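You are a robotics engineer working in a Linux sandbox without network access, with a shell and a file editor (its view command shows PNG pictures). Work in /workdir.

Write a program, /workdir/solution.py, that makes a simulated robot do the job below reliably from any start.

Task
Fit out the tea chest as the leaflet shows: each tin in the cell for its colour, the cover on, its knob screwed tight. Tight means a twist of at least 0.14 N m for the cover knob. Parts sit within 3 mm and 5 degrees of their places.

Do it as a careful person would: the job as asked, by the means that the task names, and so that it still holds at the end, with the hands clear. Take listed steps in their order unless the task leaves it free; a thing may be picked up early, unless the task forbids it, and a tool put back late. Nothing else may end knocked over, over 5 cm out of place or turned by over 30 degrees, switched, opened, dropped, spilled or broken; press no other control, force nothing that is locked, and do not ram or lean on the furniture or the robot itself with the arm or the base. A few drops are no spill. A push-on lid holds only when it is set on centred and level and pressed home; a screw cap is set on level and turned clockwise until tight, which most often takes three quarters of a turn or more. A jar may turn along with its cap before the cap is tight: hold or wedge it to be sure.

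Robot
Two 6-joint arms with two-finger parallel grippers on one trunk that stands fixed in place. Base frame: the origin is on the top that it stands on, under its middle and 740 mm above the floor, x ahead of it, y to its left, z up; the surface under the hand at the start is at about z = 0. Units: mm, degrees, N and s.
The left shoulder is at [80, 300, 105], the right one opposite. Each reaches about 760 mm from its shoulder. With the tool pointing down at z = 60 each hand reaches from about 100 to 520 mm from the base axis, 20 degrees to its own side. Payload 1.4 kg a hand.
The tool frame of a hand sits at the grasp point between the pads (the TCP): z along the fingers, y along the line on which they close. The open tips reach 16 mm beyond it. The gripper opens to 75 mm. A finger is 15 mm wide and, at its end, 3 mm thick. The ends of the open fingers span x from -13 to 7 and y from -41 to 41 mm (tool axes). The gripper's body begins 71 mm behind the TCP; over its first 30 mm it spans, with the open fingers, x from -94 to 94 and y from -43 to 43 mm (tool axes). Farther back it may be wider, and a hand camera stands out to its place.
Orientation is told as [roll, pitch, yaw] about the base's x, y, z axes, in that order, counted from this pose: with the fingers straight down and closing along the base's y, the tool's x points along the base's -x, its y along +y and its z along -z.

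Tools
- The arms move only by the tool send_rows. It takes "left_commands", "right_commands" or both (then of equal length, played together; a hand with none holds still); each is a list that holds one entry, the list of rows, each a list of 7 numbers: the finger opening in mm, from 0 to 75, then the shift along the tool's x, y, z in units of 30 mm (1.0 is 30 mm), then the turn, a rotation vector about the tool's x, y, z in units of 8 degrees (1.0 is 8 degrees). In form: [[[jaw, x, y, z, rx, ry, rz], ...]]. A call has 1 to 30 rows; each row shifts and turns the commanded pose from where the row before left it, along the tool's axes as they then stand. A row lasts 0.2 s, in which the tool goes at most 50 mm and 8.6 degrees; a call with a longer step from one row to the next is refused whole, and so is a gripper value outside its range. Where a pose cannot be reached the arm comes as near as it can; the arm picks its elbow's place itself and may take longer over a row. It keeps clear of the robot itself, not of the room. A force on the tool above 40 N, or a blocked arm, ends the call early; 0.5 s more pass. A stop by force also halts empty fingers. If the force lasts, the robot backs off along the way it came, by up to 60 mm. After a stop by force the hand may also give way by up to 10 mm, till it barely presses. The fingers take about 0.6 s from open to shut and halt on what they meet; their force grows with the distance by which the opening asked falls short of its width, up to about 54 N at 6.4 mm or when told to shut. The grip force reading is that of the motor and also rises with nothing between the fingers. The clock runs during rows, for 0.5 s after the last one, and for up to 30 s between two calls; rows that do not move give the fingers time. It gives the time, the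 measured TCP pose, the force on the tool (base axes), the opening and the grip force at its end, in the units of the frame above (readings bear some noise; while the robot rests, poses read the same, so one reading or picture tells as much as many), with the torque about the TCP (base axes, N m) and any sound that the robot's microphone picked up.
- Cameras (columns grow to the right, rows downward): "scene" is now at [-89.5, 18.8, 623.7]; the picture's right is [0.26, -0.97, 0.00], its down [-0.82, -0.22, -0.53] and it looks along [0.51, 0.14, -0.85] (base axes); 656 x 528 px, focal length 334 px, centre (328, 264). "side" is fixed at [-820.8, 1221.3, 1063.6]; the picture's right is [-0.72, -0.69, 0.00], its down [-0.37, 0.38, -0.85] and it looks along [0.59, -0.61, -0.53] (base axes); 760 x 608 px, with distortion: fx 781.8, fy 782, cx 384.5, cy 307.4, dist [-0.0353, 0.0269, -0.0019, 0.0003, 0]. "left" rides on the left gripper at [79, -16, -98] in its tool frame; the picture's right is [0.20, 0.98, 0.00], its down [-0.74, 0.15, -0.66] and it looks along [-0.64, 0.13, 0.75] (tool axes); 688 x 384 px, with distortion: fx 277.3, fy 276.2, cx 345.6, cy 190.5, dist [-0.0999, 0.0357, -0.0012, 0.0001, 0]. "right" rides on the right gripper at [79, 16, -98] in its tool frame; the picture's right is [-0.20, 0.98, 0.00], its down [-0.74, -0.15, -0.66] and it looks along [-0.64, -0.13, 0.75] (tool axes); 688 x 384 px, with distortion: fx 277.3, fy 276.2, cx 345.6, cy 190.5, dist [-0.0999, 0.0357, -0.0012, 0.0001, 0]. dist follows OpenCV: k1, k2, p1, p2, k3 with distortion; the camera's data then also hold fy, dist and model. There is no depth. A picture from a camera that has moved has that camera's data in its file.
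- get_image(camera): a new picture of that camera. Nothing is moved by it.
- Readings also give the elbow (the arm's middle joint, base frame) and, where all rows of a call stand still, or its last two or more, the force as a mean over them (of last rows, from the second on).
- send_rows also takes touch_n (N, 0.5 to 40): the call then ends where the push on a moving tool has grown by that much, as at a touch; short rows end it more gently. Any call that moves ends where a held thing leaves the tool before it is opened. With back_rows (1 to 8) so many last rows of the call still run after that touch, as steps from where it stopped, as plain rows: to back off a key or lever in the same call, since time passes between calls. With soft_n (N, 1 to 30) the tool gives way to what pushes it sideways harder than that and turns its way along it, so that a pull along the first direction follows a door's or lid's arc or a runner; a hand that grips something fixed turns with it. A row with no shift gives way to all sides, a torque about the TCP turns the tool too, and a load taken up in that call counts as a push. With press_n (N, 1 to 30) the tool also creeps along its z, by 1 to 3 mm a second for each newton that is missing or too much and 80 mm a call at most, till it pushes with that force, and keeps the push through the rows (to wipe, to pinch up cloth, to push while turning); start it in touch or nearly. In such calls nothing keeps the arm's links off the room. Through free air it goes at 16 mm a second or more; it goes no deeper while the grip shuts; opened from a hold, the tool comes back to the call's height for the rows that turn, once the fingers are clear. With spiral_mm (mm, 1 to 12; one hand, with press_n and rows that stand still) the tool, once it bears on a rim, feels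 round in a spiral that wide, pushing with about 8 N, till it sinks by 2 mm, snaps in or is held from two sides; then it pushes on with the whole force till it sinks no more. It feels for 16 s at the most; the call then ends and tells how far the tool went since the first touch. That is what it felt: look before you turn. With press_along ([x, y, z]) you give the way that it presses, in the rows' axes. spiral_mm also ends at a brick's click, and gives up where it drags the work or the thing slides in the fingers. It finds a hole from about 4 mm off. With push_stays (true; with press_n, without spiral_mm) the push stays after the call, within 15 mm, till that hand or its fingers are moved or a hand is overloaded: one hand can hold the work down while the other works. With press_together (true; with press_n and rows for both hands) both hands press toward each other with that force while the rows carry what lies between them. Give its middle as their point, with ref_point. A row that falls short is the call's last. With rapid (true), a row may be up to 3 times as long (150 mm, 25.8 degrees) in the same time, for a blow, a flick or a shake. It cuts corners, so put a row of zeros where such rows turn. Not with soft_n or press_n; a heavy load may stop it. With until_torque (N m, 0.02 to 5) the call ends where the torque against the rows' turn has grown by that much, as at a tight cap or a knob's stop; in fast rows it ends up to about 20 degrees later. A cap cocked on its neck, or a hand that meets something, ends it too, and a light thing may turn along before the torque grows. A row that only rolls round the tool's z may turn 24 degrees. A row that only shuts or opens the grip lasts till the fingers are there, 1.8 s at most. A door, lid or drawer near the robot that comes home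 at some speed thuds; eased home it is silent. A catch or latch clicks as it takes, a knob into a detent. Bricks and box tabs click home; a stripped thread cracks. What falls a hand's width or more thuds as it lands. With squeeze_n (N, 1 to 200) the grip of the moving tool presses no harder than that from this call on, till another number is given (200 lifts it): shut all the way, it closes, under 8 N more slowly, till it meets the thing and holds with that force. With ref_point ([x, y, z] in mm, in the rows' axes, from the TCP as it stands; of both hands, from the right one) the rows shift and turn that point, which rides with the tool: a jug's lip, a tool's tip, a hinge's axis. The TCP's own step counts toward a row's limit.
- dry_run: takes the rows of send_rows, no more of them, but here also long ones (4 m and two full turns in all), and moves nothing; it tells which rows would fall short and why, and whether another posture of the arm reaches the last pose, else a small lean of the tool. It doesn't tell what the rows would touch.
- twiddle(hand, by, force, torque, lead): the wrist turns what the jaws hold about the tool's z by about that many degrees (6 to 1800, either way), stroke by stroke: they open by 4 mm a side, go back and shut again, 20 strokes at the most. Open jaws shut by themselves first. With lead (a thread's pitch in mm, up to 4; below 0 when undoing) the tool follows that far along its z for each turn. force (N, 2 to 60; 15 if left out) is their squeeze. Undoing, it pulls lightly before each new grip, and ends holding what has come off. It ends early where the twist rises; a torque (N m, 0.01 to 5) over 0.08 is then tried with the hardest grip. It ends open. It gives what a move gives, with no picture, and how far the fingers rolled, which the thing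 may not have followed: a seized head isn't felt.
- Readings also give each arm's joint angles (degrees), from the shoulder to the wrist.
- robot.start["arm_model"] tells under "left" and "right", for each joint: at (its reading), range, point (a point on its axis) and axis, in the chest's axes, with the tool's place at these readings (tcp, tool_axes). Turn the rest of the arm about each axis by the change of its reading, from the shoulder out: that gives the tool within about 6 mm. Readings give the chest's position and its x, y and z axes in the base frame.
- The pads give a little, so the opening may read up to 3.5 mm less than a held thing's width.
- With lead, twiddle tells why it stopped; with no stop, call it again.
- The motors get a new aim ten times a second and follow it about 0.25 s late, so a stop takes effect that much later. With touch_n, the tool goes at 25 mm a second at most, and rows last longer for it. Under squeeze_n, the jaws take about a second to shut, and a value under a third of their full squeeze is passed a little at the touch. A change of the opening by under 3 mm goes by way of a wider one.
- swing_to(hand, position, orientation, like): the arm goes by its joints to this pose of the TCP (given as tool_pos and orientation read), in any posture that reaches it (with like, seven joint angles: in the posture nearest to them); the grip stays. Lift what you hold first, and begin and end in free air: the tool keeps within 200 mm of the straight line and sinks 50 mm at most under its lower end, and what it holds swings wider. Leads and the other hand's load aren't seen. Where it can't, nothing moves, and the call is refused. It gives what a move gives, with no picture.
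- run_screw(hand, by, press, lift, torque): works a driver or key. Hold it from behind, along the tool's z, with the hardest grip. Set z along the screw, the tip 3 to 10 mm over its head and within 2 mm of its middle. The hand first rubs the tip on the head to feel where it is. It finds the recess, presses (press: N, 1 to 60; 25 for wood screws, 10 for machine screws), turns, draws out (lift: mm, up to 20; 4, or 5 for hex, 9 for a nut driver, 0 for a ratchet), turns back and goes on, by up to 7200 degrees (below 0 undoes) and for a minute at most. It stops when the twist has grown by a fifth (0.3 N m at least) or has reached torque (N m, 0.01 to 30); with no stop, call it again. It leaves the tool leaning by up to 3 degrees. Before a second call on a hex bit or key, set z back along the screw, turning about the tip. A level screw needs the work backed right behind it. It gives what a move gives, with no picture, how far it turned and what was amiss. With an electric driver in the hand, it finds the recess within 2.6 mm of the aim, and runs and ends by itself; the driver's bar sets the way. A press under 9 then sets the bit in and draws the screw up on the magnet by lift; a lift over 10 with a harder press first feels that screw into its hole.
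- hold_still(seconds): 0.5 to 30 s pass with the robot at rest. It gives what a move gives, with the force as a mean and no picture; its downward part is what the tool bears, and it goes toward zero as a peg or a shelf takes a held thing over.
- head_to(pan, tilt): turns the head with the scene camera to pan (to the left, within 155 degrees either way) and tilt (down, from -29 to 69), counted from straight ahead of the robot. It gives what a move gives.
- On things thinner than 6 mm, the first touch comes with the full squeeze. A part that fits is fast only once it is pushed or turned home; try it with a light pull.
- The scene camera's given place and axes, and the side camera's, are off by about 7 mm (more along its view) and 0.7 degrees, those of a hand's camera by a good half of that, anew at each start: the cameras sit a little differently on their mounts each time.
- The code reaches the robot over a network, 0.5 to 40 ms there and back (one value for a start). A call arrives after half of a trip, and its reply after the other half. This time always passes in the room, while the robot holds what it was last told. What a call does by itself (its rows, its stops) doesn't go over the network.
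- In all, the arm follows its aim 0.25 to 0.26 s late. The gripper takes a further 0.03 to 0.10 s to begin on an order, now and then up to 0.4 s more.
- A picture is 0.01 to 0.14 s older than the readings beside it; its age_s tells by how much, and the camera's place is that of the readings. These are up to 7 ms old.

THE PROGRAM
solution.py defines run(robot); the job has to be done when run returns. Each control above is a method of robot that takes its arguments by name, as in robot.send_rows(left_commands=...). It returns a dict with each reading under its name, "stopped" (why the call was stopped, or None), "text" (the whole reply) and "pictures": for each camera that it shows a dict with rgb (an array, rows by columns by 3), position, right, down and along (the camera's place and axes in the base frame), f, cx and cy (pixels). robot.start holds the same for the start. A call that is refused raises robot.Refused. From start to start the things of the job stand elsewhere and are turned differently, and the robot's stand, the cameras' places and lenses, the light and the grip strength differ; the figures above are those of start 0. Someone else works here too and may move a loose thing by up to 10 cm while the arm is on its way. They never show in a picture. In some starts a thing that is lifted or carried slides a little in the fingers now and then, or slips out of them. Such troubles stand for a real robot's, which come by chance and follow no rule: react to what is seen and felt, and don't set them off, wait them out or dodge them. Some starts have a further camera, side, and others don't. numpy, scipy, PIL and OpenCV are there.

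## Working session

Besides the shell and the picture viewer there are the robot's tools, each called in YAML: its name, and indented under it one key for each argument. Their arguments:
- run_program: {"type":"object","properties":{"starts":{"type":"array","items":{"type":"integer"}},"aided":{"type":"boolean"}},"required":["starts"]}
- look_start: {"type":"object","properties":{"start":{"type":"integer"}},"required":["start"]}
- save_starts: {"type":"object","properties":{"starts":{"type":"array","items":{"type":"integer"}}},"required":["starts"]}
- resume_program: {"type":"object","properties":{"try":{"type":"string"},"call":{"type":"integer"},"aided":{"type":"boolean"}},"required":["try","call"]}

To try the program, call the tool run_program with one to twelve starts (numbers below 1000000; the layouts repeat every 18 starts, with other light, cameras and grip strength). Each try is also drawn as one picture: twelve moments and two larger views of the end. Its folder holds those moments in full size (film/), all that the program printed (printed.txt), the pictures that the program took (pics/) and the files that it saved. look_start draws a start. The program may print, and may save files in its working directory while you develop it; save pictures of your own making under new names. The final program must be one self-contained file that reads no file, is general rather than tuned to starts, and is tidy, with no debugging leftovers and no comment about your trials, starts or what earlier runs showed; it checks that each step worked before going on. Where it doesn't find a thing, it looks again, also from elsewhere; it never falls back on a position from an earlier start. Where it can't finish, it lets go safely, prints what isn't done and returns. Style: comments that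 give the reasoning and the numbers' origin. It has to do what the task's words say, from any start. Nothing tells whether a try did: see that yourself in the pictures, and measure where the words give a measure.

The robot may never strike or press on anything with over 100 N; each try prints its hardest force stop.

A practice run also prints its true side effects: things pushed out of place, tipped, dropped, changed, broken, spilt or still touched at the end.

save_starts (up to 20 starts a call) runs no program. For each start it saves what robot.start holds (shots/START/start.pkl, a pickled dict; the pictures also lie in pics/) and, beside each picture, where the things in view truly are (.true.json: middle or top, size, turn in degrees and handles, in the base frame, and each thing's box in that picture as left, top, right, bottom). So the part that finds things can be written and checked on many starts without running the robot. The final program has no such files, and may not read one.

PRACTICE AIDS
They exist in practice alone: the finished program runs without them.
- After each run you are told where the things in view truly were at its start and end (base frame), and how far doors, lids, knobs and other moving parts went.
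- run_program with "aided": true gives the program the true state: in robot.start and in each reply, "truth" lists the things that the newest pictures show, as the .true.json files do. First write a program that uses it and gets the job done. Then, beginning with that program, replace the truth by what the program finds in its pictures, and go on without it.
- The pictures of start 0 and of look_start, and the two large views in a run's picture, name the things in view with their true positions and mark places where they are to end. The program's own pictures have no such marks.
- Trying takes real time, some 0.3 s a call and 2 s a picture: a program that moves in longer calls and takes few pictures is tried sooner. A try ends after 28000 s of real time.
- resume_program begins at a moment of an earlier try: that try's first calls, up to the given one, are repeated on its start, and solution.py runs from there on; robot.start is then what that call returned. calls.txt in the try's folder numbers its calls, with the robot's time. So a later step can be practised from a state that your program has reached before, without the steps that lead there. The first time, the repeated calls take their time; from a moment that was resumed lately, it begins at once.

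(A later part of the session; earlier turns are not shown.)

```bash
cd /workdir && wc -l src/*.py && cat ed.py build.py
```

```text
   13 src/00_head.py
  131 src/10_geometry.py
   88 src/20_kinematics.py
  314 src/30_vision.py
  217 src/40_things.py
   51 src/42_hand.py
   90 src/45_dev.py
  285 src/50_arm.py
  226 src/60_bench.py
 1415 total
"""tiny edit helper: sub(file, old, new) / cut(file, start, end, new)"""
def _p(f):
    import glob
    return glob.glob('/workdir/src/%s*'%f)[0]
def sub(f,old,new,n=1):
    t=open(_p(f)).read();assert t.count(old)>=1 and (n==0 or t.count(old)==n),(f,t.count(old),old[:60]);open(_p(f),'w').write(t.replace(old,new))
def cut(f,start,end,new):
    t=open(_p(f)).read();assert t.count(start)==1,(f,t.count(start),start);a=t.index(start);b=t.index(end,a+1) if end else len(t);open(_p(f),'w').write(t[:a]+new+t[b:])
def add(f,new): open(_p(f),'a').write(new)
#!/usr/bin/env python3
"""build.py [final | extra.py ...]: joins src/NN_*.py into solution.py. Lines tagged #DEV and src/*_dev.py are left out of 'final'."""
import glob,sys,re
final='final' in sys.argv[1:]
def join(final,extra=()):
    parts=[]
    for f in sorted(glob.glob('/workdir/src/[0-9]*.py'))+list(extra):
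        if final and f.endswith('_dev.py'): continue
        t=open(f).read()
        if final: t=''.join(l for l in t.splitlines(True) if '#DEV' not in l)
        parts.append(t.strip('\n')+'\n')
    return '\n\n'.join(parts)
open('/workdir/tmp/lib.py','w').write(join(False))
if 'lib' not in sys.argv[1:]:
    t=join(final,[a for a in sys.argv[1:] if a.endswith('.py')])
    for a in sys.argv[1:]:
        if a.endswith('.pk'):
            import base64,zlib
            t=t.replace('SAVED = None','SAVED = %r'%base64.b64encode(zlib.compress(open(a,'rb').read())).decode())
    open('/workdir/solution.py','w').write(t)
```

```bash
cd /workdir && cat src/00_head.py src/10_geometry.py src/20_kinematics.py
```

```text
"""Fit out the tea chest in the leaflet's order: dividers, tins, cover, knob.

Units are mm, degrees, N and s. A pose is a 4 x 4 matrix in the base frame.
"""
import functools
import itertools
import math

import cv2
import numpy as np
from scipy.ndimage import gaussian_filter1d, maximum_filter1d
from scipy.optimize import least_squares
from scipy.spatial import ConvexHull
# ---------------------------------------------------------------- geometry

X, Y, Z = np.eye(3)


def spin(vector):
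    """The rotation matrix of a rotation vector given in degrees."""
    return cv2.Rodrigues(np.radians(np.asarray(vector, float)))[0]


def spin_of(matrix):
    """The rotation vector of a matrix, in degrees."""
    sine = np.array([matrix[2, 1] - matrix[1, 2], matrix[0, 2] - matrix[2, 0],
                     matrix[1, 0] - matrix[0, 1]]) / 2
    if length(sine) < 1e-3 and np.trace(matrix) > 0:  # OpenCV rounds tiny turns to zero
        return np.degrees(sine)
    return np.degrees(cv2.Rodrigues(np.ascontiguousarray(matrix))[0].ravel())


def length(vector):
    return np.linalg.norm(vector, axis=-1)


def unit(vector):
    vector = np.asarray(vector, float)
    return vector / (length(vector)[..., None] + 1e-12)


def heading(vector):
    return math.degrees(math.atan2(vector[1], vector[0]))


def angle_between(a, b):
    return math.degrees(math.acos(np.clip(unit(a) @ unit(b), -1, 1)))


def frame(position=(0, 0, 0), axes=None):
    pose = np.eye(4)
    pose[:3, 3] = position
    if axes is not None:
        pose[:3, :3] = axes
    return pose


def inverse(pose):
    return frame(-pose[:3, 3] @ pose[:3, :3], pose[:3, :3].T)


def carry(pose, points):
    """Points given in a pose's own axes, in the axes that the pose is given in."""
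    return np.asarray(points, float) @ pose[:3, :3].T + pose[:3, 3]


def nudged(pose, change):
    """A pose after a shift and a turn (six numbers), both in its own axes."""
    return pose @ frame(change[:3], spin(change[3:6]))


def change_between(a, b):
    """The change that nudges pose a into pose b."""
    step = inverse(a) @ b
    return np.r_[step[:3, 3], spin_of(step[:3, :3])]


def raised(pose, height):
    return frame(height * Z) @ pose


def circle(count, first=0.0, last=360.0):
    """Unit vectors in the x-y plane, spread evenly over an arc."""
    angles = np.radians(first + (last - first) * (np.arange(count) + 0.5) / count)
    return np.c_[np.cos(angles), np.sin(angles), np.zeros(count)]


class Solid:
    """A box, or a cylinder along z, given by its middle and its half sizes."""

    def __init__(self, middle, half, is_round=False):
        self.middle = np.array(middle, float)
        self.half = np.array(half, float)
        self.is_round = is_round

    def distance(self, points):
        """How far points are from the surface; negative inside."""
        local = np.abs(points - self.middle)
        if self.is_round:
            over = np.stack([np.hypot(local[..., 0], local[..., 1]) - self.half[0],
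                             local[..., 2] - self.half[2]], -1)
        else:
            over = local - self.half
        return length(np.maximum(over, 0)) + np.minimum(over.max(-1), 0)

    def hides(self, eye, points, grow):
        """Whether the solid, grown on all sides, cuts the lines from an eye to points."""
        start, way, half = eye - self.middle, points - eye + 1e-9, self.half + grow
        ends = np.array([(-half - start) / way, (half - start) / way])
        enter, leave = ends.min(0).max(-1), ends.max(0).min(-1)
        if self.is_round:
            square = (way[..., :2] ** 2).sum(-1)
            nearest = -(way[..., :2] @ start[:2]) / square
            spread = nearest ** 2 - (start[:2] @ start[:2] - half[0] ** 2) / square
            spread = np.sqrt(np.maximum(spread, 0))
            enter, leave = np.maximum(enter, nearest - spread), np.minimum(leave, nearest + spread)
        return np.maximum(enter, 0) < np.minimum(leave, 1)

    def skin(self, gap=20.0):
        """Points on the surface, at most about a gap apart."""
        steps = [np.linspace(-1, 1, int(2 * half / gap) + 2) for half in self.half]
        if self.is_round:
            points = np.vstack([circle(12) + z * Z for z in steps[2]] + [Z, -Z])
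        else:
            points = np.array(list(itertools.product(*steps)))
            points = points[np.abs(points).max(1) == 1]
        return self.middle + points * self.half


class Hull:
    """The convex solid around some corners."""

    def __init__(self, corners):
        self.corners = np.array(corners, float)
        self.faces = ConvexHull(self.corners).equations

    def distance(self, points):
        return (points @ self.faces[:, :3].T + self.faces[:, 3]).max(-1)

    def hides(self, eye, points, grow):
        rate = (points - eye) @ self.faces[:, :3].T + 1e-9
        crossing = (grow - self.faces[:, :3] @ eye - self.faces[:, 3]) / rate
        return (np.where(rate < 0, crossing, 0).max(-1, initial=0)
                < np.where(rate > 0, crossing, 1).min(-1, initial=1))
# ---------------------------------------------------------------- the arm's build
# Link lengths and joint ranges are those of robot.start["arm_model"]. The right arm and
# hand mirror the left ones; side is 1 for left and -1 for right.

LOWEST = np.array([-148.0, -88, 2, -88, 2, -118])
HIGHEST = np.array([173.0, 118, 175, 88, 178, 118])
UPPER_ARM, FOREARM, WRIST = 264.0, np.array([245.0, 0, 60]), 74.0
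WRIST_TO_TCP = np.array([44.0, 0, 166.3])  # in the tool's axes
TOOL_AHEAD = np.array([[0, 0, 1.0], [0, 1, 0], [-1, 0, 0]])
TOOL_DOWN = np.diag([-1.0, 1, -1])
REST = np.array([0.0, -40, 105, 75, 90, 0])  # the hand high and drawn in
SWEEP = np.array([7, 7, 6, 4, 3, 2.0])  # about how many mm the hand goes for a degree of each joint
OPEN, TIP = 75.0, 16.0  # the full opening; how far the tips reach beyond the TCP


def shoulder(side):
    return np.array([60.0, 300.0 * side, 105.0])


def links(side, joints):
    """A point on each joint's axis, these axes, and the tool's pose."""
    hinges = (-side * Z, Y, Y, Y, side * Z, -side * X)
    reaches = (20 * X, UPPER_ARM * Z, FOREARM, WRIST * X, 0 * X, 0 * X)
    point, axes, points, directions = shoulder(side), np.eye(3), [], []
    for hinge, reach, angle in zip(hinges, reaches, joints - np.array([0, 0, 90, 0, 90, 0])):
        points.append(point)
        directions.append(axes @ hinge)
        axes = axes @ spin(hinge * angle)
        point = point + axes @ reach
    axes = axes @ TOOL_AHEAD
    return np.array(points), np.array(directions), frame(point + axes @ WRIST_TO_TCP, axes)


def tool_pose(side, joints):
    return links(side, joints)[2]


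def levers(side, joints, point=None):
    """How far a point on the tool (the TCP if none) goes for one degree of each joint."""
    points, axes, tool = links(side, joints)
    return np.radians(np.cross(axes, (tool[:3, 3] if point is None else point) - points)).T


def joints_for(side, pose):
    """The elbow-up joint angles for a pose, whatever their ranges; None beyond reach."""
    wrist = carry(pose, -WRIST_TO_TCP) - shoulder(side)
    swing = heading(wrist)
    rest = spin(-swing * Z) @ pose[:3, :3] @ TOOL_AHEAD.T  # pitch, then yaw, then roll
    pitch = (math.atan2(-rest[2, 0], rest[0, 0]) + math.pi / 2) % math.tau - math.pi / 2
    yaw = math.degrees(math.asin(np.clip(rest[1, 0], -1, 1)))
    roll = math.degrees(math.atan2(-rest[1, 2], rest[1, 1]))
    out = math.hypot(*wrist[:2]) - 20 - WRIST * math.cos(pitch)
    up = wrist[2] + WRIST * math.sin(pitch)
    fore = math.hypot(*FOREARM)
    cosine = (out ** 2 + up ** 2 - UPPER_ARM ** 2 - fore ** 2) / (2 * UPPER_ARM * fore)
    if abs(cosine) > 1:
        return None
    bend = math.acos(cosine)
    lift = math.degrees(math.atan2(out, up)
                        - math.atan2(fore * math.sin(bend), UPPER_ARM + fore * cosine))
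    elbow = math.degrees(bend + math.atan2(FOREARM[2], FOREARM[0]))
    return np.array([-side * swing, lift, elbow, math.degrees(pitch) - lift - elbow + 90,
                     90 + side * yaw, -side * roll])


def leeway(joints):
    """How many degrees are left to the nearest end of a joint's range."""
    if joints is None:
        return -99.0
    # The elbow is straight at 14 degrees; near that, the arm can't follow a line.
    return min((joints - LOWEST).min(), (HIGHEST - joints).min(), joints[2] - 25)


def weight_torques(points, axes, tool):
    """The N m that the links' weight puts on each joint. The masses are rough guesses for
    an arm of this size: they only shape the sag, whose size is fitted."""
    middles = np.array([points[1], points[1:3].mean(0), points[2:4].mean(0), points[4],
                        points[4] + 20 * tool[:3, 2], points[4] + tool[:3, :3] @ [15, 0, 70]])
    masses = np.triu(np.tile([0.1, 1.4, 1.0, 0.45, 0.35, 0.7], (6, 1)))
    moments = masses @ middles - masses.sum(1)[:, None] * points
    return 9.81e-3 * (moments[:, 0] * axes[:, 1] - moments[:, 1] * axes[:, 0])


def camera_mount(side):
    """The hand camera's stated pose in the tool's axes."""
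    axes = np.array([[0.2027 * side, 0.9792, 0], [-0.7387, 0.153 * side, -0.6564],
                     [-0.6428, 0.1329 * side, 0.7544]]).T
    return frame([78.6, -16.3 * side, -98.0], spin(spin_of(axes)))
```

```bash
cd /workdir && cat src/30_vision.py
```

```text
# ---------------------------------------------------------------- measuring in pictures

# What a mark of a model looks like in a picture.
OUTLINE, DARK_INSIDE, LIGHT_INSIDE, CREASE, LIGHT_LINE, DARK_LINE, ANY_LINE = range(7)


def marks(points, tangents, outward, kind):
    """Marks are rows of ten numbers: a point, its edge's direction, the way out, the kind."""
    rows = np.empty((len(points), 10))
    rows[:, :3], rows[:, 3:6], rows[:, 6:9], rows[:, 9] = points, tangents, outward, kind
    return rows


def line_marks(a, b, outward, kind, gap=5.0):
    a, b = np.array(a, float), np.array(b, float)
    count = max(2, int(length(b - a) / gap))
    return marks(a + np.outer((np.arange(count) + 0.5) / count, b - a), unit(b - a), outward, kind)


def ring_marks(middle, radius, kind, count):
    spokes = circle(count)
    return marks(middle + radius * spokes, spokes[:, [1, 0, 2]] * [-1, 1, 0], spokes, kind)


def box_marks(box, eye, kind=OUTLINE, gap=5.0):
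    """The outline of a box as an eye sees it."""
    eye = eye - box.middle
    rows = [np.empty((0, 10))]
    for along, one, other in ((X, Y, Z), (Y, Z, X), (Z, X, Y)):
        for a, b in itertools.product((one, -one), (other, -other)):
            sees_a, sees_b = (eye @ n > abs(box.half @ n) for n in (a, b))
            if sees_a != sees_b:
                middle, reach = box.middle + (a + b) * box.half, along * box.half
                rows.append(line_marks(middle - reach, middle + reach, a + b, kind, gap))
    return np.vstack(rows)


def turned_marks(profile, eye, gap):
    """The outline of a turned shape, whose profile lists (radius, z) from foot to top."""
    corners = np.array([(0, profile[0][1]), *profile, (0, profile[-1][1])], float)
    normals = unit(np.diff(corners, axis=0)[:, ::-1] * [1, -1]) + [1e-9, 0]
    # Each face of the profile is in view up to this angle on either side of the eye.
    cosines = corners[:-1, 0] - normals[:, 1] / normals[:, 0] * (eye[2] - corners[:-1, 1])
    spreads = np.degrees(np.arccos(np.clip(cosines / (length(eye[:2]) + 1e-9), -1, 1)))
    rows = []
    for ends in (heading(eye) + spreads, heading(eye) - spreads):
        for face, (radius, z) in enumerate(profile, 1):
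            arc = ends[face - 1:face + 1]
            spokes = circle(round(math.radians(np.ptp(arc)) * radius / gap), *arc)
            out, up = normals[face - 1] + normals[face]
            rows.append(marks(radius * spokes + z * Z, spokes[:, [1, 0, 2]] * [-1, 1, 0],
                              out * spokes + up * Z, OUTLINE))
            if 0 < spreads[face] < 180 and corners[face + 1, 1] - z > gap:
                spoke = circle(1, ends[face], ends[face])[0]
                a, b = corners[face:face + 2] @ [spoke, Z]
                rows.append(line_marks(a, b, normals[face] @ [spoke, Z], OUTLINE, gap))
    rows = np.vstack(rows)
    # A mark with more of the shape before or behind it is no outline.
    rays = rows[:, :3] + np.linspace(-30, 30, 21)[:, None, None] * unit(rows[:, :3] - eye)
    radii = np.interp(rays[..., 2], corners[1:-1, 1], corners[1:-1, 0], 0, 0)
    return rows[(length(rays[..., :2]) > radii - 0.3).all(0)]


def sample(image, pixels):
    """An image's values at pixel places of any array shape."""
    flat = np.clip(pixels, -1e4, 1e4).astype(np.float32).reshape(-1, 2)
    count = len(flat)
    grid = np.resize(flat, (count // 1024 + 1, 1024, 2))  # remap wants a picture-like map
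    values = cv2.remap(image, grid, None, cv2.INTER_LINEAR, borderMode=cv2.BORDER_REPLICATE)
    return values.reshape(-1, *image.shape[2:])[:count].reshape(pixels.shape[:-1] + image.shape[2:])


class View:
    """A picture with its lens and the best known pose of its camera."""

    def __init__(self, picture, pose=None):
        self.pose = self.stated_pose(picture) if pose is None else pose
        self.focal = np.array([picture["f"], picture.get("fy", picture["f"])])
        self.centre = np.array([picture["cx"], picture["cy"]]) - 0.5  # to pixel middles
        self.lens = np.array(picture.get("dist", np.zeros(5)), float)
        self.size = np.array(picture["rgb"].shape[1::-1])
        self.rgb = self.balanced(picture["rgb"].astype(np.float32) / 255)
        self.hsv = cv2.cvtColor(cv2.GaussianBlur(self.rgb, (0, 0), 0.8), cv2.COLOR_RGB2HSV)
        self.matches = {}
        self.screens = []  # the robot's own parts, which may stand in the way

    @staticmethod
    def stated_pose(picture):
        axes = np.array([picture["right"], picture["down"], picture["along"]], float).T
        return frame(picture["position"], spin(spin_of(axes)))

    def balanced(self, rgb):
        """Takes out the colour cast. The board and the worktop are grey and white, and
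        they make up most of the brighter half of what is seen of the work area."""
        ground = np.mgrid[60:560:12, -560:620:12, 0:1].reshape(3, -1).T
        seen = sample(rgb, self.project(ground[self.shows(ground)]))
        if len(seen) < 30:
            seen = rgb[::8, ::8].reshape(-1, 3)
        seen = seen[seen.min(1) >= np.percentile(seen.min(1), 60)]
        return rgb * (0.65 / np.maximum(np.median(seen, 0), 0.1)).astype(np.float32)

    @property
    def eye(self):
        return self.pose[:3, 3]

    def grain(self):
        """Each pixel's edge as a vector at twice its angle, so that both sides of a line
        add up and clutter cancels. Its length goes from 0 (plain) to 1 (a clear edge)."""
        logs = cv2.GaussianBlur(np.log(self.rgb + 0.08), (0, 0), 0.8)
        across, down = np.gradient(logs, axis=(1, 0))
        doubled = np.dstack([(across ** 2 - down ** 2).sum(2), 2 * (across * down).sum(2)])
        return cv2.GaussianBlur(doubled / (length(doubled)[..., None] + 0.025 ** 2), (0, 0), 1.2)

    def project(self, points):
        local = (np.asarray(points, float) - self.eye) @ self.pose[:3, :3]
        depth = np.maximum(local[..., 2], 1e-3)
        x, y = np.clip(local[..., 0] / depth, -9, 9), np.clip(local[..., 1] / depth, -9, 9)
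        k1, k2, p1, p2, k3 = self.lens
        square = np.minimum(x * x + y * y, 3)  # the lens formula folds back outside the picture
        gain = 1 + square * (k1 + square * (k2 + square * k3))
        return self.centre + self.focal * np.stack(
            [x * gain + 2 * p1 * x * y + p2 * (square + 2 * x * x),
             y * gain + p1 * (square + 2 * y * y) + 2 * p2 * x * y], -1)

    def on_level(self, pixels, height):
        """Where the rays through pixels meet a level plane (far away if they never do)."""
        plain = (np.asarray(pixels, float).reshape(-1, 1, 2) - self.centre) / self.focal
        plain = cv2.undistortPoints(plain, np.eye(3), self.lens).reshape(-1, 2)
        rays = np.c_[plain, np.ones(len(plain))] @ self.pose[:3, :3].T
        return self.eye + rays * ((height - self.eye[2]) / np.minimum(rays[:, 2], -1e-3))[:, None]

    def shows(self, points, others=(), grow=2.0):
        """Which points lie in the picture and behind none of the other things."""
        pixels = self.project(points)
        seen = ((pixels > 4) & (pixels < self.size - 5)).all(-1)
        for other in others:
            seen &= ~other.hides(self.eye, points, grow)
        return seen


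class Trace:
    """A thing's marks in one view, with the picture's profile across each of them."""

    STEP = 0.5  # px between the samples of a profile

    def __init__(self, view, thing, pose, others, reach):
        rows = thing.facing_marks(carry(inverse(pose), view.eye))
        seen = view.shows(carry(pose, rows[:, :3]), [*others, *view.screens])
        rows, self.exposed = rows[seen], seen.sum() / max(len(seen), 1)
        self.points, self.kinds = rows[:, :3], rows[:, 9].astype(int)

        def drift(ways):
            return (view.project(carry(pose, self.points + 0.01 * ways)) - self.pixels) / 0.01

        self.pixels = view.project(carry(pose, self.points))
        normals = unit(drift(rows[:, 3:6])[:, ::-1] * [1, -1])
        self.normals = normals * np.sign((normals * drift(rows[:, 6:9])).sum(1) + 1e-9)[:, None]
        # How many pixels each mark moves outward for each mm and degree of the pose.
        ways = [X, Y, Z] + [np.radians(np.cross(axis, self.points)) for axis in (X, Y, Z)]
        self.slopes = np.stack([(drift(way) * self.normals).sum(1) for way in ways], 1)
        self.offsets = np.arange(-round(reach) - 4, round(reach) + 4.1, self.STEP)
        self.rate(view, thing)

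    def rate(self, view, thing):
        """Scores each place on each profile from 0 to 1 for how well it fits the mark's kind."""
        places = self.pixels[:, None] + self.offsets[:, None] * self.normals[:, None]
        aside = self.normals[:, None, ::-1] * [1, -1]
        colours = sum(sample(view.rgb, places + k * aside) for k in (-1, 0, 1)) / 3
        # A camera blurs light, not grey values, so edges are placed with gamma 2.2 undone.
        edge = length(gaussian_filter1d(colours ** 2.2, 1.6, 1, order=1))
        logs = np.log(colours + 0.08)
        step = gaussian_filter1d(logs, 1.6, 1, order=1) / self.STEP
        bend = gaussian_filter1d(logs - logs.mean(1, keepdims=True), 2.2, 1, order=2) / self.STEP ** 2
        like = sample(thing.likeness(view), places)
        inside, outside = np.roll(like, 5, 1), np.roll(like, -5, 1)
        slant = 0.5 * length(step)  # the shoulder of a step is no line
        strengths = np.array([length(step) * (0.3 + 0.7 * inside) * (1 - thing.distinct * outside),
                              1.7 * step.mean(2), -1.7 * step.mean(2), length(step),
                              -1.7 * bend.mean(2) - slant, 1.7 * bend.mean(2) - slant,
                              length(bend) - slant])
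        each = np.arange(len(self.kinds))
        self.strength = np.maximum(strengths[self.kinds, each], 0)
        self.strength[:, :6] = self.strength[:, -6:] = 0
        # A change of 3 % a pixel is about three times the cameras' grain.
        self.score = self.strength ** 2 / (self.strength ** 2 + 0.03 ** 2)
        self.sharp = np.where((self.kinds < LIGHT_LINE)[:, None], edge, length(bend))
        self.rising = np.tanh(8 * step.mean(2)) * (self.kinds < LIGHT_LINE)[:, None]

    def support(self, changes, slack):
        """The summed score of the marks for each of many changes of the pose."""
        score = self.score * np.sqrt(self.strength / (maximum_filter1d(self.strength, 9, 1) + 1e-6))
        score = gaussian_filter1d(maximum_filter1d(score, 1 + 2 * int(slack), 1), slack, 1)
        at = np.rint((changes @ self.slopes.T - self.offsets[0]) / self.STEP).astype(int)
        return score[np.arange(len(score)), np.clip(at, 0, len(self.offsets) - 1)].sum(1)

    def peaks(self, width):
        """For each mark: the offset of its best edge nearby, its score, and its sense."""
        each = np.arange(len(self.kinds))
        at = (self.strength * np.exp(-0.5 * (self.offsets / width) ** 2)).argmax(1)
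        score, rising = self.score[each, at], self.rising[each, at]
        around = np.clip(at, 4, len(self.offsets) - 5)[:, None] + np.arange(-3, 4)
        at = around[each, self.sharp[each[:, None], around].argmax(1)]
        low, top, high = (self.sharp[each, at + k] for k in (-1, 0, 1))
        between = np.clip((high - low) / (2 * np.maximum(2 * top - low - high, 1e-9)), -0.5, 0.5)
        return self.offsets[at] + between * self.STEP, score, rising


class Fit:
    """A thing's pose, fitted to its edges in some views.

    doubt: how far off the first guess may be (one sigma, in the thing's own axes).
    Afterwards, count tells how many marks were found where the pose puts them, share
    which part of the marks in view that is, and spread the covariance of the pose.
    """

    NOISE = 0.5  # px; thrice the scatter of a mark, as neighbouring marks err together

    def __init__(self, thing, views, guess, doubt, others=()):
        self.thing, self.views, self.others = thing, views, others
        self.guess, self.doubt = guess, np.array(doubt, float)
        self.pose, self.count, self.share, self.exposed = guess, 0, 0.0, 0.0
        self.spread = np.diag(self.doubt ** 2)
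        for scale in (1.0, 0.3):
            self.search(scale)
        for width in (2.0, 1.5, 1.2):
            self.polish(width)
        sketch(self)  #DEV

    def traces(self, reach):
        traces = [Trace(view, self.thing, self.pose, self.others, reach) for view in self.views]
        return [trace for trace in traces if len(trace.kinds)]

    def search(self, scale):
        """Tries many poses at once and closes in on the best, so stray edges don't mislead."""
        slopes = [trace.slopes for trace in self.traces(1)]
        if not slopes:
            return
        slopes = np.vstack(slopes)
        traces = self.traces(np.clip(2.5 * scale * length(slopes * self.doubt).max(), 3, 45))
        so_far = change_between(self.guess, self.pose)
        dice = np.random.default_rng(0)
        changes = dice.normal(size=(2500, 6)) * self.doubt * scale * 1.2
        for _ in range(6):
            slack = np.clip((changes @ slopes.T).std(0).mean() / 2.5, 1, 6)
            worth = sum(trace.support(changes, slack) for trace in traces)
            worth -= 0.004 * len(slopes) * (((so_far + changes) / self.doubt) ** 2).sum(1)
            best = changes[np.argsort(-worth)[:25]]
            scatter = dice.normal(size=(700, 25)) @ (best - best.mean(0)) / 5
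            changes = np.vstack([best, best[dice.integers(10, size=700)] + 0.7 * scatter])
        self.pose = nudged(self.pose, best[0])

    def polish(self, width):
        """Robust least squares. A seventh unknown takes up how far light bleeds into dark."""
        traces = self.traces(4)
        if not traces:
            return
        offsets, scores, rising = np.hstack([trace.peaks(width) for trace in traces])
        slopes = np.c_[np.vstack([trace.slopes for trace in traces]), rising]
        firmness = 1 / np.r_[self.doubt, 0.15] ** 2
        so_far = np.r_[change_between(self.guess, self.pose), 0]
        change = np.zeros(7)
        for _ in range(6):
            misses = offsets - slopes @ change
            weights = scores / (1 + (misses / (0.7 * width)) ** 2) ** 2 / self.NOISE ** 2
            spread = np.linalg.inv(slopes.T * weights @ slopes + np.diag(firmness))
            change = spread @ (slopes.T @ (weights * offsets) - firmness * so_far)
        self.pose, self.spread = nudged(self.pose, change), spread[:6, :6]
        self.found = (np.abs(misses) < 1.2) & (scores > 0.4)
        self.kinds = np.hstack([trace.kinds for trace in traces])
        self.exposed = max(trace.exposed for trace in traces)
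        self.count, self.share = int(self.found.sum()), float(self.found.mean())

    def merit(self):
        """From 0 to 1: how well both edges and colour bear the pose out."""
        probes = carry(self.pose, self.thing.probes)
        likes = np.hstack([self.thing.probe(view, probes)[view.shows(probes, [*self.others, *view.screens])]
                           for view in self.views])
        colour = min(1, likes.mean() / 0.7) if len(likes) else 0.7
        return self.share * colour * min(1, self.exposed / 0.4)


def guesses_for(thing, view, places, others):
    """The likeliest few poses of a thing that rests at one of many places, clear of others."""
    # Only places with both the thing's colour and some edges about them are worth a test.
    rests = thing.rests()
    middles = places + carry(rests[0], thing.probes).mean(0)
    blur = 14 * view.focal[0] / np.median(length(middles - view.eye))
    promise = sample(cv2.GaussianBlur(length(view.grain), (0, 0), blur)
                     * cv2.GaussianBlur(thing.likeness(view), (0, 0), blur / 2), view.project(middles))
    order = np.argsort(-promise)[:min(9000, (promise > 0.01).sum())]
    order = order[view.shows(middles[order], others, -4)]
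    places = places[order[:2500]]
    found = []
    for rest in rests:
        colours = thing.probe(view, places[:, None] + carry(rest, thing.probes)).mean(1)
        kept, colours = places[colours > 0.35], colours[colours > 0.35]
        tiles = np.floor(kept[:, :2] / 90) @ [1, 100]  # within a tile, the thing looks alike
        for tile in np.unique(tiles):
            group, colour = kept[tiles == tile], colours[tiles == tile]
            pose = frame(group.mean(0)) @ rest
            rows = thing.facing_marks(carry(inverse(pose), view.eye))
            rows = rows[::1 + len(rows) // 60]
            x, y = unit(view.project(carry(pose, rows[:, :3] + 0.1 * rows[:, 3:6]))
                        - view.project(carry(pose, rows[:, :3]))).T
            grain = sample(view.grain, view.project(group[:, None] + carry(rest, rows[:, :3])))
            worth = (grain * np.c_[y * y - x * x, -2 * x * y]).sum(2).mean(1) * colour
            found.append((worth.max(), frame(group[worth.argmax()]) @ rest))
    poses = []
    for _, pose in sorted(found, key=lambda entry: -entry[0]):
        if len(poses) < 4 and not any(thing.is_near(pose, other, 15, 25) for other in poses):
            poses.append(pose)
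    return poses
```

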